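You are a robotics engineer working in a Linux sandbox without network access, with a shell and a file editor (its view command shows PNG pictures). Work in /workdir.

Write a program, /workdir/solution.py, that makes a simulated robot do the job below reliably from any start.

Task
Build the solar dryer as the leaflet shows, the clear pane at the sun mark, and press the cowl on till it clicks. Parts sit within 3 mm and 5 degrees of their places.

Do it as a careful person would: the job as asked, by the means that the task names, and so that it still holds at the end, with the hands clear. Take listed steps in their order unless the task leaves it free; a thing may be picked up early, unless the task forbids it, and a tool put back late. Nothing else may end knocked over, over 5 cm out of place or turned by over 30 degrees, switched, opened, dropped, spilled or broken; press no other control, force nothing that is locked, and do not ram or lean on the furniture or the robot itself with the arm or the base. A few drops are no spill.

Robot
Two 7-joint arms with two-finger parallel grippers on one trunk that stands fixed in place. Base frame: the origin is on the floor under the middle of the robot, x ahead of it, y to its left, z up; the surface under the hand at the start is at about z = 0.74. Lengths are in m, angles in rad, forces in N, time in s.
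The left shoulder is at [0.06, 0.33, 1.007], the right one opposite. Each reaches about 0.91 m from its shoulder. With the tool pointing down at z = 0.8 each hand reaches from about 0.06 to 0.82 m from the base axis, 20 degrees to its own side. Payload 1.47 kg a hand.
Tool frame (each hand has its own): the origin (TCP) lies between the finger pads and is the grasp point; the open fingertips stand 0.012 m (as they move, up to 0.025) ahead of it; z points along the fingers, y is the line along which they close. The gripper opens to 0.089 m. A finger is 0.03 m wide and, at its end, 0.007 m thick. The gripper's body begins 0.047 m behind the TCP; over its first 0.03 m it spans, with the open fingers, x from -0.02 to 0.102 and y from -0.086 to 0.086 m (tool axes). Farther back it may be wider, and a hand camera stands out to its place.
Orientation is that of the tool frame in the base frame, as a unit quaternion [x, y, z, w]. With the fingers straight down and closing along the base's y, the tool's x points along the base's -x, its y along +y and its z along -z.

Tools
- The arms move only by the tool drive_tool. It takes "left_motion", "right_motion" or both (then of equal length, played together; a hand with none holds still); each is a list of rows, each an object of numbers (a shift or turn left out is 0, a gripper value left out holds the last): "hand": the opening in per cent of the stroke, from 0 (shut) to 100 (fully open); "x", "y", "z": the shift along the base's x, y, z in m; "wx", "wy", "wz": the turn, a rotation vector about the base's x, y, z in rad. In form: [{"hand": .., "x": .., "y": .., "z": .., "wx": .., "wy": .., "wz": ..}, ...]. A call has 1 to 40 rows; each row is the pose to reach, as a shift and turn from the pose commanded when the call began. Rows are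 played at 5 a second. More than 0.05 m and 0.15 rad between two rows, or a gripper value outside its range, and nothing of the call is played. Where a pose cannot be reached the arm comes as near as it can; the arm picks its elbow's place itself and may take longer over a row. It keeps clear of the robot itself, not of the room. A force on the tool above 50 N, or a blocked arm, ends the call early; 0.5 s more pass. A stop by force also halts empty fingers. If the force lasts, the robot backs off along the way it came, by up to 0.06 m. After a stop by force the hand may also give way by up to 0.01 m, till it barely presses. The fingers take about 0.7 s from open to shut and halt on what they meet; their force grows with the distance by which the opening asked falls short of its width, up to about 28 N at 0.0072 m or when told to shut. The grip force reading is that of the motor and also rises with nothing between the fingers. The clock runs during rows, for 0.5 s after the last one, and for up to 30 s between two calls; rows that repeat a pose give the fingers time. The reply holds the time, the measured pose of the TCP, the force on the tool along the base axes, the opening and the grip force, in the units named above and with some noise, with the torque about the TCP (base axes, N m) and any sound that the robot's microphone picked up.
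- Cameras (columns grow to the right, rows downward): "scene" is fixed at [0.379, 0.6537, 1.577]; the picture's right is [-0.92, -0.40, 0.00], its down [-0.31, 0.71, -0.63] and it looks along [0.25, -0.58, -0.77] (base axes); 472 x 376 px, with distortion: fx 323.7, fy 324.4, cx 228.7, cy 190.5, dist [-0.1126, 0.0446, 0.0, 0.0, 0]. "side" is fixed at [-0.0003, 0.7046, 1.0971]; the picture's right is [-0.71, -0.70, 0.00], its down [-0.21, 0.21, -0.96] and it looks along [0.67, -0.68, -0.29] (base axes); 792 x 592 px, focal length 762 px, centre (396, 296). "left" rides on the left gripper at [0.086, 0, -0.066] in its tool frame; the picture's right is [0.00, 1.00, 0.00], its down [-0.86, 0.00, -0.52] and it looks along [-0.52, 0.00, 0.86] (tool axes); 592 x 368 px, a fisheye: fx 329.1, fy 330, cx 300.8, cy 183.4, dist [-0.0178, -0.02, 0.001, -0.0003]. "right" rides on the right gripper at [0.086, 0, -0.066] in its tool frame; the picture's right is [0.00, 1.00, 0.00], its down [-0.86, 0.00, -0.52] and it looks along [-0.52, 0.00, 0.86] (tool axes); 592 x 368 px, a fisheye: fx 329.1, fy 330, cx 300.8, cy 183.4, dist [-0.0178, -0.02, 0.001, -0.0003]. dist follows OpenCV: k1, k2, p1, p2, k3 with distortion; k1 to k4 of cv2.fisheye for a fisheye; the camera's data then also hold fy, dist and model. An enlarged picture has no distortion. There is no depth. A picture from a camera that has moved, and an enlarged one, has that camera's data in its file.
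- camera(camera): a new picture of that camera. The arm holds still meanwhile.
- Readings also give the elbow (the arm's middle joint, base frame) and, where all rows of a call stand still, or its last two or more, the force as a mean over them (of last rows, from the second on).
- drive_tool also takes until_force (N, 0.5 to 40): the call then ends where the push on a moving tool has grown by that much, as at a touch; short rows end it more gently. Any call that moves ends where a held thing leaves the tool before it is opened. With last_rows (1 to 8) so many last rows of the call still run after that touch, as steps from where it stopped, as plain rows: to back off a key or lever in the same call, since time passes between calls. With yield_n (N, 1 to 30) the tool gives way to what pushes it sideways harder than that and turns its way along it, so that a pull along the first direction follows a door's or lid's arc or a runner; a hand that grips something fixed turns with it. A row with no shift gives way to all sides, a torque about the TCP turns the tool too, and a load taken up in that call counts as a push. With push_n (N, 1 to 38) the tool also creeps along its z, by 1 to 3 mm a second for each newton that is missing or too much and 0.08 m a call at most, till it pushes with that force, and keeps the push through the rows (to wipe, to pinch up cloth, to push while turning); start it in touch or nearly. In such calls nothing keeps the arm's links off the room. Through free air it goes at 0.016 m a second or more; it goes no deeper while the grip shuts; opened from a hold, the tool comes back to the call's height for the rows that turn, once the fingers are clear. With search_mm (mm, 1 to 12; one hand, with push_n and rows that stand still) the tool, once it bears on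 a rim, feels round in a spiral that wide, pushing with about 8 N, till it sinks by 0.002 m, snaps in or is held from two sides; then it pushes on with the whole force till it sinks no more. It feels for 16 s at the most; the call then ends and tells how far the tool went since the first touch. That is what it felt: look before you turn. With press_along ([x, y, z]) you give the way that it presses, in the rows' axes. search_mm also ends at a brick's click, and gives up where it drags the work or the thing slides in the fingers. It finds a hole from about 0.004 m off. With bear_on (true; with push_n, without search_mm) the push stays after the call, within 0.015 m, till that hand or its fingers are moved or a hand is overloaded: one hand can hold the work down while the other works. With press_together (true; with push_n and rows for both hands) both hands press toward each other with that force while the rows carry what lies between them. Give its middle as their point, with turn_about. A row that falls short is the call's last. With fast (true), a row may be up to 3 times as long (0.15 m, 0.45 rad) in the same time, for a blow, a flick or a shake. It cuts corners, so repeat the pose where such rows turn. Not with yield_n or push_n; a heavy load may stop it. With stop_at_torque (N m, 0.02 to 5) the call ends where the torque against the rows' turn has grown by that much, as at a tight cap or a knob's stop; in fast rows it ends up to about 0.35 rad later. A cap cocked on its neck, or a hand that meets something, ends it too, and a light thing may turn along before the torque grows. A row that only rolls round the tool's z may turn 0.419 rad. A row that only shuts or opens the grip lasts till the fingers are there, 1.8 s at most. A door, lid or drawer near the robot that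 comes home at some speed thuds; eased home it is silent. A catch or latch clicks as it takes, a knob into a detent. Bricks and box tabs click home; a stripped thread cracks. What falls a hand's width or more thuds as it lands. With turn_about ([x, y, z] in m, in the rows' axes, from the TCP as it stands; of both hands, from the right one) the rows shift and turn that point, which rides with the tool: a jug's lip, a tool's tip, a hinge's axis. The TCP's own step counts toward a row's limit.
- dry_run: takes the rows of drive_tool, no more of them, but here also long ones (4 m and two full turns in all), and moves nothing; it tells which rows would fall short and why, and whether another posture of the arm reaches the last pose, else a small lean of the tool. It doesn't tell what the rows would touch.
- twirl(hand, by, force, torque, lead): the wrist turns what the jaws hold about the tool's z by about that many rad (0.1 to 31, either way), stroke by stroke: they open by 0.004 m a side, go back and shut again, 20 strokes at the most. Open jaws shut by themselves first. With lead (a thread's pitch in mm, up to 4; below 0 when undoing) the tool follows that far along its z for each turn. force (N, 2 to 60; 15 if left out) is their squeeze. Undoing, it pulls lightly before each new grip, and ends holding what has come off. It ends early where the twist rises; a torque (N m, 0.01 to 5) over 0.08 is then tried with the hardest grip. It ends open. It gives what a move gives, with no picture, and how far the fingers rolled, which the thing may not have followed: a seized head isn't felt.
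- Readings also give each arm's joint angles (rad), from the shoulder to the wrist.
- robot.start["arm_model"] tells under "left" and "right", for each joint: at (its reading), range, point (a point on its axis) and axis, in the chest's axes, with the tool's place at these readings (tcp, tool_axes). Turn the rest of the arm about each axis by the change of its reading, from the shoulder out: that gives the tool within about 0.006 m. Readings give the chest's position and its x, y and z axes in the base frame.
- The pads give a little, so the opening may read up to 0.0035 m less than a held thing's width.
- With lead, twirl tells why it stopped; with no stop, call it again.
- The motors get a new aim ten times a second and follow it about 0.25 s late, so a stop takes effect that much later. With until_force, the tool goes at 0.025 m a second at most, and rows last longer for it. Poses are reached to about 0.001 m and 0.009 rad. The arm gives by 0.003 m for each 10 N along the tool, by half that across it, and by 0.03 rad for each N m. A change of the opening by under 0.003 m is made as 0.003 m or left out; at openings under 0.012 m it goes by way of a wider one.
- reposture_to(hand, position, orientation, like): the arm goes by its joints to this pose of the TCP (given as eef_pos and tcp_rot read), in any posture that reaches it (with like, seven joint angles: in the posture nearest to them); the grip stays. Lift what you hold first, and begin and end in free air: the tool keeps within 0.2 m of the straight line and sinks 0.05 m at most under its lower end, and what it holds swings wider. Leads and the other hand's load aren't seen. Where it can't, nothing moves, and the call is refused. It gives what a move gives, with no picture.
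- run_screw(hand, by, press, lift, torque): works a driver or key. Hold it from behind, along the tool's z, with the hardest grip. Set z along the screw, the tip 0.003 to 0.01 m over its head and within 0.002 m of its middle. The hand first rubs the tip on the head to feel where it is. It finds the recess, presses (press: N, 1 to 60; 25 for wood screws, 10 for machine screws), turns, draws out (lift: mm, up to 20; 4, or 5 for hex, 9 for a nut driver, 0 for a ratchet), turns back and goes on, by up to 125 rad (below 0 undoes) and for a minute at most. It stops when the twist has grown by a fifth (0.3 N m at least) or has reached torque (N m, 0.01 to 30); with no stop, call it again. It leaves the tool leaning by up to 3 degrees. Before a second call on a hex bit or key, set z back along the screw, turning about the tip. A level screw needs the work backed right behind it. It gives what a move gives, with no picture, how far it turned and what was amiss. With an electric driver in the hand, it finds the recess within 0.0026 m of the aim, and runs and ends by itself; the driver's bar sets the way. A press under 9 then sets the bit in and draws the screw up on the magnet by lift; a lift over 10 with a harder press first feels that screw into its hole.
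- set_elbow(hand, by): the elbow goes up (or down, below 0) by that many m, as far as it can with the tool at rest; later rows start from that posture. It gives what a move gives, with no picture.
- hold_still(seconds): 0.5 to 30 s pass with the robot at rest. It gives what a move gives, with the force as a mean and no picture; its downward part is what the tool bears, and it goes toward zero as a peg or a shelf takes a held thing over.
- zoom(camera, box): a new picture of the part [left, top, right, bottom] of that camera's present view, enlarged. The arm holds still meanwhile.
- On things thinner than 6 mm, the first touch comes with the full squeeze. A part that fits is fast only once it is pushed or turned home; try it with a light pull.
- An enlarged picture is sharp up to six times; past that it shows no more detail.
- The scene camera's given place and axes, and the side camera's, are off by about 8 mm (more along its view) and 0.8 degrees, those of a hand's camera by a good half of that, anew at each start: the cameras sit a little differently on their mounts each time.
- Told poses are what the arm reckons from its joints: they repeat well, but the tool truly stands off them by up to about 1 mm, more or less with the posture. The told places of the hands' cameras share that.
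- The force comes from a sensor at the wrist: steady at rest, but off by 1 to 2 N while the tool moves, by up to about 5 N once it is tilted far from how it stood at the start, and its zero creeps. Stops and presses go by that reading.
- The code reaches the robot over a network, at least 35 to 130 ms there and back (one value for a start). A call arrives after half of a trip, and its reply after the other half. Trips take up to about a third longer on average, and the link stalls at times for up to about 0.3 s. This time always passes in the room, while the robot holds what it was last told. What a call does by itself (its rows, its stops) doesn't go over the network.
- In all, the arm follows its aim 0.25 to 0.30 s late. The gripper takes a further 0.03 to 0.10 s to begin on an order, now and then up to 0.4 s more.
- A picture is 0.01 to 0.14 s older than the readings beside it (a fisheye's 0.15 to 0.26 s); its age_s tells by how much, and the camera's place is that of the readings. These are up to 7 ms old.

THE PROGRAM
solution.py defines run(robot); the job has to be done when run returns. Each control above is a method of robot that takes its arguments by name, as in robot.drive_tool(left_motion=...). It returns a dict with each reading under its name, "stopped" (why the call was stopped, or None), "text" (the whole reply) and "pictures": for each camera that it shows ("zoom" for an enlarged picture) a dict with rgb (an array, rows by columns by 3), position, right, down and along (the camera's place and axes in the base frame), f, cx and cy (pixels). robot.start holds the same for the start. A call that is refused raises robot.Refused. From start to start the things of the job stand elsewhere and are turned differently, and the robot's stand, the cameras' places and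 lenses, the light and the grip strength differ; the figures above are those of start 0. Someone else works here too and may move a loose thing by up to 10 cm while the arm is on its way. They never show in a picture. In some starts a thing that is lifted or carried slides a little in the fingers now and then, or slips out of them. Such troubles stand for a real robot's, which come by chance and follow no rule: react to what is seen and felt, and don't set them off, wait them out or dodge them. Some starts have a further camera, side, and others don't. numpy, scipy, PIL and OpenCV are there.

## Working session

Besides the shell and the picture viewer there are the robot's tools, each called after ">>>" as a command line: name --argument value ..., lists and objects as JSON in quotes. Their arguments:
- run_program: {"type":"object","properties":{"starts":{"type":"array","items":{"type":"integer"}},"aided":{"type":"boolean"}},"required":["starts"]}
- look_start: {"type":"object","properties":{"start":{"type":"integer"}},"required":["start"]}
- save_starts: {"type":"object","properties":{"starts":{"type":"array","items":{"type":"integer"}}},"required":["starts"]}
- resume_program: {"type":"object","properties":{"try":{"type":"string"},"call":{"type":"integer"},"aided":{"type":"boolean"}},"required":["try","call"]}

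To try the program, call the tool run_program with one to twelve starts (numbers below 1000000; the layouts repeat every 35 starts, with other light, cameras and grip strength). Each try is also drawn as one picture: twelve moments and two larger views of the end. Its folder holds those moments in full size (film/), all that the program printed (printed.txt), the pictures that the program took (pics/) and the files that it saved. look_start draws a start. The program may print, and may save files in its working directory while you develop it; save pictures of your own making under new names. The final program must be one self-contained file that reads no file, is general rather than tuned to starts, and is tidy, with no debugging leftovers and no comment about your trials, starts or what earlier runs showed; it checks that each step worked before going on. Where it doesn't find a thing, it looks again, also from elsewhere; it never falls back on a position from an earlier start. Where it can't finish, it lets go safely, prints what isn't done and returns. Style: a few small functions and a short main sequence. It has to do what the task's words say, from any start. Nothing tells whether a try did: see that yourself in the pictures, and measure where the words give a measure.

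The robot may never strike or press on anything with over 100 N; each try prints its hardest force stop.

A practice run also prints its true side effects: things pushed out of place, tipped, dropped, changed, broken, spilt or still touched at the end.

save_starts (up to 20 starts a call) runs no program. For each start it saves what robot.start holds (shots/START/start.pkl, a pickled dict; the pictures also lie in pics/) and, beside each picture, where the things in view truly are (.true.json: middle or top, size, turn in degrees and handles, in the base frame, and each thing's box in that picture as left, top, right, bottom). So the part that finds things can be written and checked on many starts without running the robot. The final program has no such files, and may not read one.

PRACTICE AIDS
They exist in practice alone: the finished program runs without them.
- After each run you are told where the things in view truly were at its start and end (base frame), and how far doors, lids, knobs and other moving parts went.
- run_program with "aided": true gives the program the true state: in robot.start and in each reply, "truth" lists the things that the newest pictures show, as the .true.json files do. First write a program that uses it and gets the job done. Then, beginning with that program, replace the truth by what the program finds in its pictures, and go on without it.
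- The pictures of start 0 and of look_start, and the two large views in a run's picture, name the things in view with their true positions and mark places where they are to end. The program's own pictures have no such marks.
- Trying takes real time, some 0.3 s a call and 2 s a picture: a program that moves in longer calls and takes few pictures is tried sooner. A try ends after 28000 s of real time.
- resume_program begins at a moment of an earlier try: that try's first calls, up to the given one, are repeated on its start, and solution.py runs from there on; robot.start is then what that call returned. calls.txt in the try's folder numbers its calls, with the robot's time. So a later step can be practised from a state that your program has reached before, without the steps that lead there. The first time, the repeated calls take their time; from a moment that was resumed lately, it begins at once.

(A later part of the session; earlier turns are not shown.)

```bash
cd /workdir && ls -la . src dev && wc -l src/*
```

```text
.:
total 108
drwxr-xr-x  8 agent agent  4096 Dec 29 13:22 .
drwxr-xr-x 22 root  root   4096 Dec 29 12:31 ..
drwxr-xr-x  2 agent agent  4096 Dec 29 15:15 dev
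drwxr-xr-x  2 agent agent  4096 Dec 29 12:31 pics
drwxr-xr-x 28 agent agent  4096 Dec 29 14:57 runs
drwxr-xr-x 22 agent agent  4096 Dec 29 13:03 shots
-rw-r--r--  1 agent agent 71799 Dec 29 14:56 solution.py
drwxr-xr-x  2 agent agent  4096 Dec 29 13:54 src
drwxr-xr-x  3 agent agent  4096 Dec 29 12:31 start0

dev:
total 17076
drwxr-xr-x 2 agent agent    4096 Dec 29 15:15 .
drwxr-xr-x 8 agent agent    4096 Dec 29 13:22 ..
-rw-r--r-- 1 agent agent   30554 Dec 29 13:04 all.txt
-rwxr-xr-x 1 agent agent     296 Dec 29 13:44 build.sh
-rw-r--r-- 1 agent agent    1051 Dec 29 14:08 c.py
-rw-r--r-- 1 agent agent    1078 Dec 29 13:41 cal0.py
-rw-r--r-- 1 agent agent     928 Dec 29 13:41 cal1.py
-rw-r--r-- 1 agent agent    5490 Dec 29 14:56 debug.py
-rw-r--r-- 1 agent agent     445 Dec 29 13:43 ed.py
-rw-r--r-- 1 agent agent    1269 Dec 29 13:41 exp_collect.py
-rw-r--r-- 1 agent agent    2698 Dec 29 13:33 eyes.pkl
-rw-r--r-- 1 agent agent     256 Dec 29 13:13 fix_base.npy
-rw-r--r-- 1 agent agent     256 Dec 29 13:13 fix_rbase.npy
-rw-r--r-- 1 agent agent     713 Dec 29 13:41 kin.py
-rwxr-xr-x 1 agent agent     280 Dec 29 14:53 l.sh
-rw-r--r-- 1 agent agent 2450914 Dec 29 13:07 l0.png
-rw-r--r-- 1 agent agent 2426105 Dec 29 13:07 l1.png
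-rw-r--r-- 1 agent agent 1076542 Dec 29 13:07 l2.png
-rw-r--r-- 1 agent agent    1238 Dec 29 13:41 leaf.py
-rw-r--r-- 1 agent agent    3296 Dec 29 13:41 lib0.py
-rw-r--r-- 1 agent agent    1069 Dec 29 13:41 m.py
-rw-r--r-- 1 agent agent 2532291 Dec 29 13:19 m2.png
-rw-r--r-- 1 agent agent    1645 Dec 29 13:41 meas1.py
-rw-r--r-- 1 agent agent     758 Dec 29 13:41 meas2.py
-rw-r--r-- 1 agent agent     770 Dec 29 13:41 mont.py
-rw-r--r-- 1 agent agent    7661 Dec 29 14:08 off.py
-rw-r--r-- 1 agent agent     443 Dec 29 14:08 p.py
-rw-r--r-- 1 agent agent     719 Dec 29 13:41 r5.py
-rw-r--r-- 1 agent agent 2456992 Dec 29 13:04 scenes0.png
-rw-r--r-- 1 agent agent 2467896 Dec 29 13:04 scenes1.png
-rw-r--r-- 1 agent agent    1186 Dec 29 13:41 t1.py
-rw-r--r-- 1 agent agent    1023 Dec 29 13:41 t2.py
-rw-r--r-- 1 agent agent    1284 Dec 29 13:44 t3.py
-rw-r--r-- 1 agent agent     639 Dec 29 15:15 t4.py
-rw-r--r-- 1 agent agent     777 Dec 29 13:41 tab.py
-rw-r--r-- 1 agent agent     239 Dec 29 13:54 v.py
-rw-r--r-- 1 agent agent 2513333 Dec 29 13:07 v0.png
-rw-r--r-- 1 agent agent 1380906 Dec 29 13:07 v1.png
-rw-r--r-- 1 agent agent    3750 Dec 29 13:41 vis0.py

src:
total 84
drwxr-xr-x 2 agent agent  4096 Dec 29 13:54 .
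drwxr-xr-x 8 agent agent  4096 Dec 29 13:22 ..
-rw-r--r-- 1 agent agent  3397 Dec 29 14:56 1_core.py
-rw-r--r-- 1 agent agent 11707 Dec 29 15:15 2_parts.py
-rw-r--r-- 1 agent agent  6304 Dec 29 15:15 3_vision.py
-rw-r--r-- 1 agent agent  5928 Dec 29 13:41 4_search.py
-rw-r--r-- 1 agent agent  8143 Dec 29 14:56 5_arm.py
-rw-r--r-- 1 agent agent  6537 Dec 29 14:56 6_bench.py
-rw-r--r-- 1 agent agent  8518 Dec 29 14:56 7_plan.py
-rw-r--r-- 1 agent agent 16060 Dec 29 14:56 8_steps.py
  121 src/1_core.py
  237 src/2_parts.py
  119 src/3_vision.py
  107 src/4_search.py
  174 src/5_arm.py
  147 src/6_bench.py
  171 src/7_plan.py
  364 src/8_steps.py
 1440 total
```

```bash
cd /workdir && cat src/1_core.py src/2_parts.py
```

```text
"""Builds the solar dryer in the order of its leaflet, guided by the two hand cameras and by touch."""
import contextlib
import functools
import itertools
import time
from types import SimpleNamespace

import cv2
import numpy as np
from scipy.optimize import least_squares
from scipy.spatial import ConvexHull
from scipy.spatial.transform import Rotation

TABLE = 0.74
MM = 0.001
STROKE = 0.089
UP = np.array([0.0, 0.0, 1.0])


class Trouble(Exception):
    """A step did not work."""


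# ---------------------------------------------------------------- poses (4 x 4 matrices)

def pose(p=(0, 0, 0), w=(0, 0, 0)):
    T = np.eye(4)
    T[:3, :3] = cv2.Rodrigues(np.array(w, float))[0]
    T[:3, 3] = p
    return T


def flat(x=0.0, y=0.0, z=0.0, yaw=0.0):
    return pose((x, y, z), (0, 0, np.radians(yaw)))


def tool(p, heading, tilt):
    """Fingers down, tilted toward the heading (degrees), with the camera on the upper side."""
    return flat(*p, heading) @ pose(w=(0, -np.radians(tilt), 0)) @ np.diag([1.0, -1, -1, 1])


def shifted(T, d):
    return pose(d) @ T


def raised(T, by):
    return shifted(T, UP * by)


def inv(T):
    return np.linalg.inv(T)


def apply(T, points):
    return np.asarray(points, float) @ T[:3, :3].T + T[:3, 3]


def turn_between(A, B):
    return Rotation.from_matrix(B[:3, :3] @ A[:3, :3].T).as_rotvec()


def between(A, B, part):
    T = pose(w=turn_between(A, B) * part) @ A
    T[:3, 3] = A[:3, 3] + (B[:3, 3] - A[:3, 3]) * part
    return T


def angle(A, B):
    return np.degrees(np.linalg.norm(turn_between(A, B)))


def yaw_of(T):
    return np.degrees(np.arctan2(T[1, 0], T[0, 0]))


def lean_of(T):
    return np.degrees(np.arccos(np.clip(T[2, 2], -1, 1)))


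def distance(A, B):
    return np.linalg.norm(A[:3, 3] - B[:3, 3])


def wrapped(degrees, period=360):
    return (degrees + period / 2) % period - period / 2


# ---------------------------------------------------------------- pictures

class View:
    """A hand camera's picture, with the lens and the place that it was taken from."""

    def __init__(self, picture, arm):
        self.lens, self.arm = picture, arm
        self.image = np.asarray(picture["rgb"], np.float32)
        self.told = pose(picture["position"])
        axes = np.array([picture["right"], picture["down"], picture["along"]]).T
        self.told[:3, :3] = Rotation.from_matrix(axes).as_matrix()
        self.hands = []

    @property
    def eye(self):
        return self.told @ self.arm.eye_error

    def project(self, points, eye=None):
        eye, lens = self.eye if eye is None else eye, self.lens
        c = (points - eye[:3, 3]) @ eye[:3, :3]
        xy = c[..., :2] / np.maximum(c[..., 2:], 1e-3)
        if lens.get("model") == "fisheye":
            r = np.linalg.norm(xy, axis=-1, keepdims=True) + 1e-9
            a = np.minimum(np.arctan(r), 1.3)
            xy = xy / r * a * np.polyval([*lens["dist"][3::-1], 1], a * a)
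        return xy * [lens["f"], lens.get("fy", lens["f"])] + [lens["cx"] - 0.5, lens["cy"] - 0.5]

    def inside(self, uv, border=3):
        return ((uv > border) & (uv < np.array(self.image.shape[1::-1]) - 1 - border)).all(-1)

    def sample(self, uv, image=None):
        uv = uv.astype(np.float32)
        return cv2.remap(self.image if image is None else image, uv[..., 0], uv[..., 1], cv2.INTER_LINEAR,
                         borderMode=cv2.BORDER_REPLICATE)


# ---------------------------------------------------------------- shapes (given in mm, kept in m)

def span(size):
    return (-size, size) if np.isscalar(size) else size


def box(x, y, z):
    return np.array(list(itertools.product(span(x), span(y), span(z))), float)


def drum(radius, z, x=0, y=0):
    return np.vstack([ring(radius, level, x, y, 12)[:, :3] for level in z])


def line(a, b, pitch=5):
    """Points along an edge, each with the edge's direction."""
    a, b = np.array(a, float), np.array(b, float)
    length = np.linalg.norm(b - a)
    count = int(np.clip(length / pitch, 2, 16))
    parts = (np.arange(count)[:, None] + 0.75) / (count + 0.5)
    return np.hstack([a + (b - a) * parts, np.tile((b - a) / length, (count, 1))])


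def path(corners, z):
    return np.vstack([line((*a, z), (*b, z)) for a, b in zip(corners, corners[1:])])


def outline(x, y, z):
    (x0, x1), (y0, y1) = span(x), span(y)
    return path([(x0, y0), (x1, y0), (x1, y1), (x0, y1), (x0, y0)], z)


def uprights(x, y, z):
    return np.vstack([line((a, b, z[0]), (a, b, z[1])) for a in span(x) for b in span(y)])


def wire(x, y, z):
    return np.vstack([outline(x, y, z[0]), outline(x, y, z[1]), uprights(x, y, z)])


def ring(radius, z, x=0, y=0, count=32, arc=(0, 360)):
    a = np.radians(np.linspace(*arc, count, endpoint=False))
    return np.c_[x + radius * np.cos(a), y + radius * np.sin(a), z + 0 * a, -np.sin(a), np.cos(a), 0 * a]


def patch(x, y, z, count=4):
    return np.array(list(itertools.product(np.linspace(*span(x), count), np.linspace(*span(y), count), [z])))


class Solid:
    """A convex body: the planes that bound it and points along its edges."""

    def __init__(self, corners):
        corners = np.asarray(corners) * MM
        hull = ConvexHull(corners)
        self.planes = np.unique(hull.equations.round(6), axis=0)
        pairs = {tuple(sorted(pair)) for face in hull.simplices for pair in itertools.combinations(face, 2)}
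        self.points = np.unique(np.vstack([
            np.linspace(corners[a], corners[b], 2 + int(np.linalg.norm(corners[a] - corners[b]) / 0.01))
            for a, b in pairs]).round(6), axis=0)

    def heights(self, points):
        return points @ self.planes[:, :3].T + self.planes[:, 3]

    def hides(self, points, eye, grown):
        a, b = self.heights(points) - grown, self.heights(eye) - grown
        part = a / (a - b + 1e-12)
        enters, leaves = np.where(a > 0, part, 0).max(1), np.where(b > 0, part, 1).min(1)
        return (enters < leaves) & ~((a > 0) & (b > 0)).any(1)


class Shape:
    """A kind of thing: its solids (the first `clear` hide nothing), edges, round walls and patches of colour.

    It is the same in `ways` turns about its upright (0: in all); in `alike` turns only its marks tell them apart."""

    def __init__(self, name, solids, edges=(), drums=(), colours=(), ways=1, alike=1, marks=(), clear=0):
        self.name, self.drums, self.ways, self.alike = name, np.array(drums, float) * MM, ways, alike
        self.solids = [Solid(corners) for corners in solids]
        self.opaque = self.solids[clear:]
        self.points = np.vstack([solid.points for solid in self.solids])
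        self.corners = box(*zip(self.points.min(0), self.points.max(0)))
        self.height, self.radius = self.points[:, 2].max(), np.linalg.norm(self.points, axis=1).max()
        self.edges = np.vstack([np.zeros((0, 6)), *edges, *marks]) * [MM, MM, MM, 1, 1, 1]
        self.colours = [(colour, points[:, :3] * MM) for colour, points in colours]
        self.marks = Shape(name, solids, marks) if marks else None

    def edges_from(self, eye):
        """The edges, with the outlines that the round walls have for this eye."""
        edges = [self.edges]
        for (radius, *heights), sign in itertools.product(self.drums, (1, -1)):
            a = np.arctan2(eye[1], eye[0]) + sign * np.arccos(min(1, radius / np.hypot(*eye[:2])))
            edges.append(line(*[(radius * np.cos(a), radius * np.sin(a), z) for z in heights], 0.003))
        return np.vstack(edges)


CORNERS = [(-85, -65), (85, -65), (85, 65), (-85, 65)]
SUN, DIAL_HOLE = (0, -79), (60, -30)
SOCKETS = [((x - 12.55, x + 12.55), (y - 12.55, y + 12.55)) for x, y in CORNERS]
BASE = Shape(
    "base", [box(110, 90, (0, 22)), box(51, 29.6, (22, 26))],
    [wire(110, 90, (0, 22)), outline(70, 58, 22.6), *[outline(x, y, 22) for x, y in SOCKETS]],
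    alike=2, marks=[ring(5.5, 22.2, *SUN, 24)],
    colours=[("wood", outline(103, 84, 22)), ("wood", outline(78, 66, 22)), ("dark", outline(63, 51, 22)),
             ("dark", patch(40, 30, 22)), ("!wood", outline(120, 100, 22))])
STONE = Shape(
    "stone", [box(45, 24, (0, 22))], [wire(44.7, 23.8, (0.8, 21.2))], ways=2,
    colours=[("speckled", patch(41, 20, 22, 5)), ("!speckled", outline(53, 32, 22))])
GROOVES = [part for x, y in ((1, 0), (0, 1)) for side in (-2.8, 2.8) for part in (
    line((12 * x + side * y, 12 * y + side * x, 20), (12 * x + side * y, 12 * y + side * x, 154), 12),
    line((12 * x + side * y, 12 * y + side * x, 154), (6 * x + side * y, 6 * y + side * x, 154), 2),
    line((6 * x + side * y, 6 * y + side * x, 154), (6 * x, 6 * y, 154)))]
POST = Shape(
    "post", [box(12, 12, (0, 154)), drum(3.6, (154, 166))],
    [path([(12, -2.8), (12, -12), (-12, -12), (-12, 12), (-2.8, 12)], 154), path([(12, 2.8), (12, 12), (2.8, 12)], 154),
     uprights(12, 12, (0, 154)), outline(12, 12, 0)], alike=4, marks=GROOVES,
    colours=[("wood", patch(7, 7, 154, 3)), ("wood", patch(7, 7, 84, 3))])
RUNNERS = (43.5, 88)
WALL = Shape(
    "runner wall", [box(58, 2, (0, 136)), *[box(51, (2, 22), (z - 7.5, z)) for z in RUNNERS],
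                    *[box(51, (2, 11.7), (z, z + 8)) for z in RUNNERS]],
    [wire(58, 2, (0, 136)), *[line((-42, y, z + dz), (42, y, z + dz), 10) for z in RUNNERS
                              for y, dz in ((22, 0), (22, -7.5), (11.7, 0), (11.7, 8), (2, 8))]],
    colours=[("white", line((-52, 0, 136), (52, 0, 136)))])
PANEL = Shape(
    "black panel", [box(78, 2, (0, 136))], [wire(78, 2, (0, 136))], ways=2,
    colours=[("dark", line((-72, 0, 130), (72, 0, 130)))])
PANE = Shape(
    "clear pane", [box(78, 2, (0, 136)), box(72, 2.3, (122, 136))],
    [wire(72, 2.3, (122, 136)), wire(78, 2, (0, 136))[::2]], ways=2, clear=1,
    colours=[("yellow", line((-68, 0, 130), (68, 0, 130)))])
SIEVE = Shape(
    "sieve", [box(71.7, 56.2, (0, 3)), *[box(71.7, y, (0, 18)) for y in ((-56.2, -46.2), (46.2, 56.2))],
              *[box(x, 56.2, (0, 18)) for x in ((-71.7, -61.7), (61.7, 71.7))]],
    [wire(71.7, 56.2, (0, 18)), outline(61.7, 46.2, 18)], ways=2,
    colours=[("wood", outline(66.7, 51.2, 18)), ("grey", outline(50, 35, 18)), ("green", outline(84, 68, 18))])
ROOF = Shape(
    "roof", [box(110, 90, (0, 6)), drum(23, (6, 26))],
    [wire(110, 90, (0, 6)), ring(22.4, 26), ring(18.5, 26), *[ring(5.3, 6, x, y, 12) for x, y in CORNERS]],
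    [(23, 6, 26)],
    [("red", outline(103, 83, 6)), ("red", outline(45, 45, 6)), ("!red", outline(118, 98, 6)),
     ("!red", ring(20, 26))], alike=2, marks=[ring(8, 6.3, *DIAL_HOLE, 24)])
PIPE = Shape(
    "pipe", [drum(17, (0, 70))], [ring(17, 0), ring(17, 70), ring(13.5, 70)], [(17, 0, 70)], ways=0,
    colours=[*[("black", ring(11, z, count=8)) for z in (10, 40, 70)], ("green", ring(27, 70)), ("green", ring(27, 10))])
COWL = Shape(
    "cowl", [np.vstack([drum(25, (22.5, 30.5)), [0, 0, 41]]), drum(21, (0, 22.5))],
    [ring(25, 30.5, count=64), ring(25, 22.5), ring(21, 0)], [(25, 22.5, 30.5), (21, 0, 11)], ways=0,
    colours=[("grey", ring(8, 36)), ("grey", ring(21, 31)), ("!grey", ring(31, 28))])
THERMOMETER = Shape(
    "thermometer", [np.vstack([drum(19, (28, 39.3)), drum(16.8, [41])]), drum(2.5, (0, 28))],
    [ring(16.8, 41), ring(2, 41, count=8), ring(19, 39.3), ring(19, 28.5)], [(19, 28.5, 39.3), (2.5, 3, 28)],
    [("white", ring(6.5, 41)), ("!green", ring(15, 41)), ("!grey", ring(23.5, 39)), ("green", ring(28, 30))],
    alike=72, marks=[*[ring(radius, 41, arc=(-25, 210)) for radius in (10.7, 14)],
                     *[line(*[ring(r, 41, arc=(a, a))[0, :3] for r in (11, 13.7)], 0.6) for a in (-30, 50, 130, 210)]])
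STAND = Shape(
    "stand", [box(105, 25, (0, 18))], [wire(105, 25, (0, 18))],
    colours=[("wood", outline(99, 19, 18)), ("green", outline(118, 38, 18))])
RACK = Shape(
    "rack", [box(54, 96, (0, 22))], [wire(54, 96, (0, 22))],
    colours=[("wood", patch(46, 88, 22, 6)), ("!wood", outline(66, 122, 22))])
STAND_SLOTS = [(POST, flat(x * MM, 0, 0.006)) for x in (-82.5, -27.5, 27.5, 82.5)]
RACK_SLOTS = [(shape, flat(0, y * MM, 0.006, yaw) @ pose(w=(np.radians(lean), 0, 0))) for shape, y, yaw, lean in (
    (WALL, -71.3, 180, -3.5), (PANE, -24, 0, 1.4), (PANEL, 24, 0, 1.4), (WALL, 71.3, 0, -3.5))]


@functools.cache
def hand_shape(width):
    """The gripper at this opening, in its tool frame; its camera is left out of what hides things."""
    half = width / MM / 2
    tip = fingertip(width) / MM
    solids = [box((30, 110), 20, (-98, -62)), np.vstack([box(24, 52, (-46, -45)), box(38, 52, (-155, -90))]),
              box((-58, -33), 18, (-119, -80)), drum(42, (-270, -155))]
    for sign in ([1, 1, 1], [1, -1, 1]):
        solids += [box(16, (half, half + 7), (tip - 10, tip)) * sign,
                   box(16, (half, half + 14), (tip - 42, tip - 10)) * sign,
                   np.vstack([box(12, (half, half + 20), (tip - 42, tip - 38)),
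                              box(12, (20, 58 + 0.65 * half), (tip - 95, tip - 64))]) * sign]
    return Shape("hand", solids, clear=1)


def fingertip(width):
    """How far the fingertips stand ahead of the TCP."""
    return np.sqrt(0.055 ** 2 - (width / 2 - 0.0085) ** 2) - 0.0288


class Thing:
    """A shape at a pose. It goes along with its carrier, if it has one."""

    def __init__(self, shape, local=None, carrier=None):
        self.shape, self.carrier, self.local = shape, carrier, np.eye(4) if local is None else local

    @property
    def pose(self):
        return self.carrier.pose @ self.local if self.carrier else self.local

    @pose.setter
    def pose(self, T):
        self.local = inv(self.carrier.pose) @ T if self.carrier else T

    @property
    def corners(self):
        return apply(self.pose, self.shape.corners)

    def attach(self, carrier):
        T, self.carrier = self.pose, carrier
        self.pose = T

    @property
    def root(self):
        return self.carrier.root if self.carrier else self

    def rides_on(self, other):
        return self is other or bool(self.carrier and self.carrier.rides_on(other))

    def hides(self, points, eye, grown):
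        back = inv(self.pose)
        points, eye = apply(back, points), apply(back, eye)
        return np.any([solid.hides(points, eye, grown) for solid in self.shape.opaque], axis=0)

    def covers(self, points, margin):
        """Which of these points lie over or under the thing."""
        xy, corners = apply(inv(self.pose), points)[..., :2], self.shape.corners[:, :2]
        return ((xy > corners[0] - margin) & (xy < corners[-1] + margin)).all(-1)

    def gap_to(self, points, far=0.05):
        """About how near the nearest of these points is, up to `far`."""
        points, corners = apply(inv(self.pose), points), self.shape.corners
        points = points[((points > corners[0] - far) & (points < corners[-1] + far)).all(1)]
        return min(solid.heights(points).max(1).min(initial=far) for solid in self.shape.solids)

    def gap(self, other):
        if self.shape.radius + other.shape.radius + 0.05 < distance(self.pose, other.pose):
            return 0.05
        return min(a.gap_to(apply(b.pose, b.shape.points)) for a, b in ((self, other), (other, self)))
```

```bash
cd /workdir && cat src/3_vision.py src/4_search.py src/5_arm.py
```

```text
# ---------------------------------------------------------------- fitting a shape to the edges in pictures

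def edges_in_sight(things, scene, eye):
    """The edge points of these things that nothing hides from the eye, and their directions."""
    edges = [(thing.pose, thing.shape.edges_from(apply(inv(thing.pose), eye))) for thing in things]
    points = np.vstack([apply(T, e[:, :3]) for T, e in edges])
    directions = np.vstack([e[:, 3:] @ T[:3, :3].T for T, e in edges])
    rays = (points - eye) / np.linalg.norm(points - eye, axis=1, keepdims=True)
    seen = np.abs((rays * directions).sum(1)) < 0.99
    for thing in {*things, *scene}:
        seen[seen] = ~thing.hides(points[seen], eye, -0.0003 if thing in things else 0.001)
    return points[seen], directions[seen]


def edge_profiles(view, things, scene, about, reach):
    """For each edge point in the picture: how it moves with a twist, and the contrast across it.

    Both are counted in pixels, or in steps of 0.4 mm where the pixels are finer than that."""
    points, directions = edges_in_sight(things, scene + view.hands, view.eye[:3, 3])
    uv = view.project(points)
    points, directions, uv = (a[view.inside(uv)] for a in (points, directions, uv))
    if not len(uv):
        return np.zeros((0, 6)), np.zeros((0, 4 * reach + 1))
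    slope = np.stack([view.project(points + 1e-5 * axis) - uv for axis in np.eye(3)], -1) / 1e-5
    along = np.einsum("nij,nj->ni", slope, directions)
    along /= np.linalg.norm(along, axis=1, keepdims=True)
    across = along[:, ::-1] * [-1, 1]
    slope = np.einsum("ni,nij->nj", across, slope)
    unit = np.maximum(1, 0.0004 * np.linalg.norm(slope, axis=1, keepdims=True))
    along, across, slope = along * unit, across * unit, slope / unit
    moves = np.hstack([slope @ about[:3, :3], np.cross(points - about[:3, 3], slope) @ about[:3, :3]])
    steps = np.arange(-2 * reach - 2, 2 * reach + 3)[None, :, None] / 2
    strip = np.mean([view.sample((uv + k * along)[:, None] + steps * across[:, None]) for k in range(-3, 4)], axis=0)
    contrast = np.linalg.norm(strip[:, 4:] - strip[:, :-4], axis=2)
    return moves, contrast / (2 * np.median(contrast) + 3)


def best_twist(moves, contrast, spread):
    """The twist within the spread that lays the most edge points on contrast."""
    random, reach = np.random.default_rng(0), contrast.shape[1] // 2
    strength = (contrast ** 2 / (contrast ** 2 + 4)).astype(np.float32)
    leaders, rows = np.zeros((1, 6)), np.arange(len(moves))
    for scale in (1, 0.2, 0.07):
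        twists = leaders[random.integers(len(leaders), size=3000)] + random.uniform(-scale, scale, (3000, 6)) * spread
        twists[0] = leaders[0]
        shifts = 2 * twists @ moves.T
        blur = 1 + 2 * int(0.1 * scale * np.abs(moves * spread).sum(1).mean())
        columns = np.clip(np.rint(shifts).astype(int) + reach, 0, 2 * reach)
        score = cv2.dilate(strength, np.ones((1, blur)))[rows, columns].mean(1)
        leaders = twists[np.argsort(0.01 * ((twists / spread) ** 2).sum(1) - score)[:12]]
    return leaders[0]


def nearest_edges(contrast):
    """The offset (pixels) of the nearest clear edge in each profile, and whether there is one."""
    offsets = (np.arange(1, contrast.shape[1] - 1) - contrast.shape[1] // 2) / 2
    before, here, after = contrast[:, :-2], contrast[:, 1:-1], contrast[:, 2:]
    peaks = np.where((here >= before) & (here > after), np.minimum(here, 6), 0)
    rows, best = np.arange(len(here)), np.argmax(peaks / (1 + (offsets / 1.5) ** 2), 1)
    a, b, c = before[rows, best], here[rows, best], after[rows, best]
    return offsets[best] + np.clip((a - c) / (a - 2 * b + c - 1e-9), -1, 1) / 4, peaks[rows, best] > 1.2


def all_profiles(views, things, scene, about, reach):
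    return [np.vstack(part) for part in zip(*[edge_profiles(view, things, scene, about, reach) for view in views])]


def agreement(views, things, scene):
    """About the share of the edge points in sight that lie on an edge in the pictures."""
    offsets, clear = nearest_edges(all_profiles(views, things, scene, np.eye(4), 4)[1])
    return (clear / (1 + offsets ** 4)).sum() / (len(clear) + 10)


def fit(views, thing, scene, spread, about=None, riders=False):
    """Moves the thing onto its edges, by up to the spread (mm, degrees) along the axes of `about`."""
    things = [thing] + [t for t in scene if riders and t is not thing and t.rides_on(thing)]
    spread = np.r_[np.array(spread[:3]) * MM, np.radians(spread[3:])] + 1e-6
    about = thing.pose if about is None else about
    first, twist = inv(about) @ thing.pose, np.zeros(6)

    def profiles(reach):
        thing.pose = about @ pose(twist[:3], twist[3:]) @ first
        return all_profiles(views, things, scene, about @ pose(twist[:3]), reach)

    widest = np.abs(profiles(1)[0] * spread).sum(1).max(initial=0)
    for scale in (1, 0.25):
        moves, contrast = profiles(int(np.clip(scale * widest, 3, 120)))
        if len(moves) < 12:
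            return 0.0
        twist += best_twist(moves, contrast, spread * scale)
    for slack in (1.5, 1.0, 0.6, 0.5, 0.5):
        moves, contrast = profiles(4)
        offsets, clear = nearest_edges(contrast)
        weighted = moves.T * clear / (1 + (offsets / slack) ** 2) ** 2
        prior = 4 / spread ** 2
        twist += np.linalg.solve(weighted @ moves + np.diag(prior), weighted @ offsets - prior * twist)
    thing.pose = about @ pose(twist[:3], twist[3:]) @ first
    return agreement(views, things, scene)


def likeliest(thing, poses, score):
    """Tries the thing at each pose, and leaves it as it was when the score was highest. Returns that score."""
    tried = []
    for T in poses:
        thing.pose = T
        tried.append((score(), thing.pose))
    best, thing.pose = max(tried, key=lambda each: each[0])
    return best


def turn_right_way(views, thing, scene):
    """Turns a thing to the way round that its marks show, if they show it clearly."""
    others = [other for other in scene if other is not thing]
    poses = [thing.pose @ flat(yaw=360 * k / thing.shape.alike) for k in range(thing.shape.alike)]
    scores = [agreement(views, [Thing(thing.shape.marks, T)], others) for T in poses]
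    if max(scores) > 1.2 * scores[0] + 0.08:
        thing.pose = poses[np.argmax(scores)]


# ---------------------------------------------------------------- searching by colour

def ramp(x, zero, one):
    return np.clip((x - zero) / (one - zero), 0, 1)


def colour_maps(view):
    """How well each pixel fits each colour, judged against the green of the table, and whether a hand covers it."""
    logs = np.log(cv2.GaussianBlur(view.image, (0, 0), 0.7) + 4)
    soft = cv2.GaussianBlur(logs, (0, 0), 0.8)
    greenness = 2 * soft[..., 1] - soft[..., 0] - soft[..., 2]
    r, g, b = np.moveaxis(soft - np.median(soft[greenness > np.percentile(greenness, 85)], axis=0), -1, 0)
    light, r, b = (r + g + b) / 3, r - g, b - g
    grain = cv2.GaussianBlur(np.abs(logs - cv2.GaussianBlur(logs, (0, 0), 2.5)).mean(2), (0, 0), 2.5)
    green, plain = ramp(np.hypot(r, b), 0.17, 0.09), ramp(np.hypot(r - 0.18, b - 0.19), 0.18, 0.1)
    maps = dict(green=green, grey=plain * ramp(light, -0.35, -0.1), white=plain * ramp(light, 0.25, 0.6),
                dark=plain * ramp(light, 0.0, -0.2), black=(1 - green) * ramp(light, -0.45, -0.7),
                speckled=plain * ramp(grain, 0.04, 0.09) * ramp(light, -0.5, -0.2),
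                red=ramp(r, 0.55, 0.7) * ramp(b, -0.15, -0.05),
                wood=ramp(r - b, 0.15, 0.28) * ramp(r, 0.72, 0.6) * ramp(b, -0.65, -0.45),
                yellow=ramp(b, -0.35, -0.6), seen=np.ones_like(r))
    for hand in view.hands:
        for solid in hand.shape.opaque:
            points = apply(hand.pose, solid.points)
            if apply(inv(view.eye), points)[:, 2].min() > 0.01:
                cv2.fillConvexPoly(maps["seen"], cv2.convexHull(view.project(points).astype(np.int32)), 0)
    maps["seen"] = cv2.erode(maps["seen"], np.ones((9, 9)), borderValue=0)
    return maps


class Atlas:
    """Level cuts through what some pictures show of a part of the table."""
    CELL, RIM = 0.004, 44

    def __init__(self, views, x=(0.26, 1.02), y=(-0.76, 0.68)):
        self.views, self.maps, self.cuts = views, [colour_maps(view) for view in views], {}
        rim = self.RIM * self.CELL
        self.grid = np.stack(np.meshgrid(*[np.arange(a - rim, b + rim, self.CELL) for a, b in (x, y)], [TABLE],
                                         indexing="ij"), -1)[:, :, 0].astype(np.float32)

    def samples(self, colour, height):
        level = round(height / self.CELL)
        if level not in self.cuts:
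            self.cuts[level] = [view.project(self.grid + UP * level * self.CELL).astype(np.float32)
                                for view in self.views]
        return np.array([view.sample(uv, maps[colour])
                         for view, uv, maps in zip(self.views, self.cuts[level], self.maps)])

    def layer(self, colour, height):
        """The mean fit of a colour ("!" for its absence) over the pictures that see each cell at this height."""
        if colour[0] == "!":
            return 1 - self.layer(colour[1:], height)
        seen = self.samples("seen", height)
        return ((self.samples(colour, height) * seen).sum(0) + 0.025) / (seen.sum(0) + 0.05)

    def scores(self, thing, scene):
        """How well the colours of the thing and its riders fit at each cell, and the best turn there."""
        marks = [(colour, apply(inv(thing.pose) @ rider.pose, points)) for rider in {thing, *scene}
                 if rider.rides_on(thing) for colour, points in rider.shape.colours]
        rows, columns = np.array(self.grid.shape[:2]) - 2 * self.RIM
        yaws = np.arange(0, 180 if len(marks) == len(thing.shape.colours) else 360, 4)
        yaws = yaws[:1] if thing.shape in (PIPE, COWL, THERMOMETER) else yaws
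        logs = np.zeros((len(yaws), rows, columns), np.float32)
        for colour, points in marks:
            layer = self.layer(colour, points[:, 2].mean())
            for total, yaw in zip(logs, yaws):
                cells = np.rint(apply(flat(yaw=yaw), points[::1 + len(points) // 33])[:, :2] / self.CELL).astype(int)
                total += np.log(sum(layer[i:i + rows, j:j + columns] for i, j in cells + self.RIM) / len(cells) + 0.02)
        return np.exp(logs.max(0) / len(marks)), yaws[logs.argmax(0)]

    def search(self, thing, scene, count):
        """The best few places for the thing that no other thing takes up, each with its score."""
        scores, yaws = self.scores(thing, scene)
        places, found = self.grid[self.RIM:-self.RIM, self.RIM:-self.RIM], []
        for other in scene:
            if not other.rides_on(thing) and not other.carrier:
                scores[other.covers(places, 0.0)] = 0
        for _ in range(count):
            cell = np.unravel_index(scores.argmax(), scores.shape)
            found.append((scores[cell], flat(*places[cell], yaws[cell])))
            scores[np.linalg.norm(places - places[cell], axis=-1) < 0.03] = 0
        return found

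    def ground(self, scene):
        """Which cells are table, and how high the strange things on them may be."""
        def bare(height):
            return (self.samples("green", height) * self.samples("seen", height)).max(0) > 0.5

        def opened(mask, size):
            return cv2.morphologyEx(mask.astype(np.uint8), cv2.MORPH_OPEN, np.ones((size, size)))

        cloth = opened(bare(0), 9)
        table = cv2.fillConvexPoly(0 * cloth, cv2.convexHull(cv2.findNonZero(cloth)), 1)
        strange = cv2.erode(table, np.ones((7, 7))) & ~bare(0)
        for thing in scene:
            strange[thing.covers(self.grid, 0.02)] = 0
        strange, heights = opened(strange, 5), np.zeros(table.shape, np.float32)
        for height in np.arange(0.02, 0.29, 0.02):
            heights[strange > 0] = height
            strange = opened(strange & ~bare(height), 3)
        return table > 0, cv2.dilate(heights, np.ones((5, 5)))

    def cells(self, points):
        index = np.rint((points[:, :2] - self.grid[0, 0, :2]) / self.CELL).astype(int)
        return tuple(np.clip(index, 0, np.array(self.grid.shape[:2]) - 1).T)


# ---------------------------------------------------------------- arms

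class Arm:
    """One arm: its kinematics, its moves and its camera."""

    def __init__(self, robot, side):
        start = robot.start
        self.robot, self.side, self.reply = robot, side, start
        self.sign = 1 if side == "left" else -1
        model = start["arm_model"][side]
        chest = pose(start["chest position"])
        self.points = apply(chest, model["point"])
        self.axes = np.array(model["axis"]) / np.linalg.norm(model["axis"], axis=1, keepdims=True)
        self.angles, self.limits = np.array(model["at"]), np.array(model["range"])
        self.first = chest @ pose(model["tcp"], Rotation.from_matrix(np.array(model["tool_axes"]).T).as_rotvec())
        self.eye_error, self.postures = np.eye(4), {}
        self.lens_view = View(start["pictures"][side], self)
        self.mount = inv(self.first) @ self.lens_view.told
        self.aim, self.lag, self.home = self.pose, np.zeros(3), tool((0.35, 0.52 * self.sign, 1.15), 0, 25)

    def reading(self, name):
        return np.array(self.reply[f"{self.side}_{name}"], float)

    @property
    def pose(self):
        return pose(self.reading("eef_pos"), Rotation.from_quat(self.reading("tcp_rot")).as_rotvec())

    @property
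    def width(self):
        return float(self.reading("width"))

    @property
    def joints(self):
        return self.reading("joint angles")

    @property
    def load(self):
        return -self.reading("contact_force")[2]

    @property
    def root(self):
        return self

    def rides_on(self, other):
        return self is other

    def hand(self, T=None, width=None):
        width = np.clip(self.width if width is None else width, 0, STROKE)
        return Thing(hand_shape(round(width, 3)), self.pose if T is None else T)

    def heading_to(self, p):
        return np.degrees(np.arctan2(p[1] - self.points[0, 1], p[0] - self.points[0, 0]))

    def wrist_yaw(self, T):
        """The tool's heading, counted on from the arm's own without passing the wrist's stop."""
        heading = self.heading_to(T[:3, 3] - 0.247 * T[:3, 2])
        return heading + wrapped(yaw_of(T) - heading)

    def forward(self, q):
        """The tool's pose and the joints' points and axes at these joint angles."""
        T, points, axes = np.eye(4), [], []
        for point, axis, turn in zip(self.points, self.axes, q - self.angles):
            points.append(T[:3, :3] @ point + T[:3, 3])
            axes.append(T[:3, :3] @ axis)
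            joint = pose(w=axis * turn)
            joint[:3, 3] = point - joint[:3, :3] @ point
            T = T @ joint
        return T @ self.first, np.array(points), np.array(axes)

    def limbs(self, q):
        """Points along the arm from the shoulder to the gripper's body."""
        T, points, _ = self.forward(q)
        joints = [*points[[0, 3, 5, 6]], T[:3, 3] - 0.16 * T[:3, 2]]
        return np.vstack([np.linspace(a, b, 9) for a, b in zip(joints, joints[1:])])

    def solve(self, T):
        wrist = T[:3, 3] - 0.247 * T[:3, 2]
        if not 0.25 < np.linalg.norm(wrist - self.points[0]) < 0.72 or wrist[0] + self.sign * wrist[1] < 0.1:
            return None
        heading = self.heading_to(wrist)
        q = np.radians([-self.sign * heading, 10, 0, 95, 0, 65, self.sign * (self.wrist_yaw(T) - heading)])
        free = [0, 1, 3, 4, 5, 6]
        for _ in range(20):
            now, points, axes = self.forward(q)
            error = np.r_[T[:3, 3] - now[:3, 3], turn_between(now, T)]
            if np.abs(error).max() < 1e-3:
                play = np.minimum(q - self.limits[:, 0], self.limits[:, 1] - q).min()
                return q if play > 0.25 and q[3] > 0.68 and q[5] > 0.25 else None
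            jacobian = np.hstack([np.cross(axes, now[:3, 3] - points), axes]).T
            step = np.linalg.lstsq(jacobian[:, free], error, rcond=1e-3)[0]
            q[free] += step * min(1, 0.5 / np.abs(step).max())
        return None

    def posture(self, T):
        """Joint angles that reach T with the elbow up and with some play left, or None."""
        key = (T.round(3) + 0.0).tobytes()
        if key not in self.postures:
            self.postures[key] = self.solve(T)
        return self.postures[key]

    def strain(self, *poses):
        """How awkward the worst of these poses is; infinite if one is out of reach."""
        worst = 0.0
        for T in poses:
            q = self.posture(T)
            if q is None:
                return np.inf
            worst = max(worst, 3 * max(0, 1.15 - q[3]) ** 2 + 3 * max(0, q[3] - 2.5) ** 2
                        + 3 * max(0, 0.65 - q[5]) ** 2 + max(0, abs(q[6]) - 1.8) ** 2 / 2)
        return worst

    def move(self, T=None, width=None, step=0.04, force=None, rest=0, **options):
        """Goes straight to T, or till it feels the force. Returns whether it got there."""
        start, T = self.aim, self.aim if T is None else T
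        shift, turn = T[:3, 3] - start[:3, 3], turn_between(start, T)
        count = int(max(1, np.ceil(np.linalg.norm(shift) / step), np.ceil(np.linalg.norm(turn) / 0.13)))
        if count + rest > 40:
            return (self.move(between(start, T, 0.5), width, step, force, 0, **options)
                    and self.move(T, width, step, force, rest, **options))
        rows = [dict(zip(("x", "y", "z", "wx", "wy", "wz"), (np.r_[shift, turn] * min(1, k / count)).tolist()))
                for k in range(1, count + rest + 1)]
        if width is not None:
            rows = [dict(row, hand=float(np.clip(100 * width / STROKE, 0, 100))) for row in rows]
        if force is not None:
            options["until_force"] = force
        self.reply = self.robot.drive_tool(**{f"{self.side}_motion": rows}, **options)
        self.aim = T
        if self.reply["stopped"] and shift.any():
            self.aim = between(start, T, (self.pose[:3, 3] + self.lag - start[:3, 3]) @ shift / (shift @ shift))
        astray = distance(self.aim, self.pose) > 0.008 or angle(self.aim, self.pose) > 3
        if astray:
            self.aim = self.pose
        return not (self.reply["stopped"] or astray)

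    def follow(self, T, **options):
        """As move, but makes up for the lag that steer has found."""
        return self.move(shifted(T, self.lag), **options)

    def steer(self, T, point, **options):
        """Goes to T and corrects till this point of the tool frame is where it should be."""
        for _ in range(4):
            if not self.follow(T, **options):
                return False
            miss = apply(T, point) - apply(self.pose, point)
            self.lag = np.clip(self.lag + 0.8 * miss, -0.003, 0.003)
            if np.linalg.norm(miss[:2]) < 0.0003:
                break
        return True

    def swing(self, T):
        """Goes to T through free air by the joints, which also brings the elbow back up."""
        q, self.lag = self.posture(T), np.zeros(3)
        if q is None:
            return False
        try:
            self.reply = self.robot.reposture_to(hand=self.side, position=T[:3, 3].tolist(), like=q.tolist(),
                                                 orientation=Rotation.from_matrix(T[:3, :3]).as_quat().tolist())
        except self.robot.Refused:
            return False
        self.aim = T if distance(T, self.pose) < 0.003 else self.pose
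        return self.aim is T

    def picture(self, points=None):
        """A picture of the whole view, or one enlarged on these points, once the arm has come to rest."""
        time.sleep(0.3)
        if points is None:
            return View(self.robot.camera(camera=self.side)["pictures"][self.side], self)
        size = np.array(self.lens_view.image.shape[1::-1])
        uv = np.clip(self.lens_view.project(points, self.pose @ self.mount @ self.eye_error), 0, size)
        middle, half = (uv.max(0) + uv.min(0)) / 2, np.maximum(np.ptp(uv, axis=0) / 2 + 12, 55)
        frame = np.r_[np.maximum(middle - half, 0), np.minimum(middle + half, size)].round().astype(int)
        return View(self.robot.zoom(camera=self.side, box=frame.tolist())["pictures"]["zoom"], self)
```

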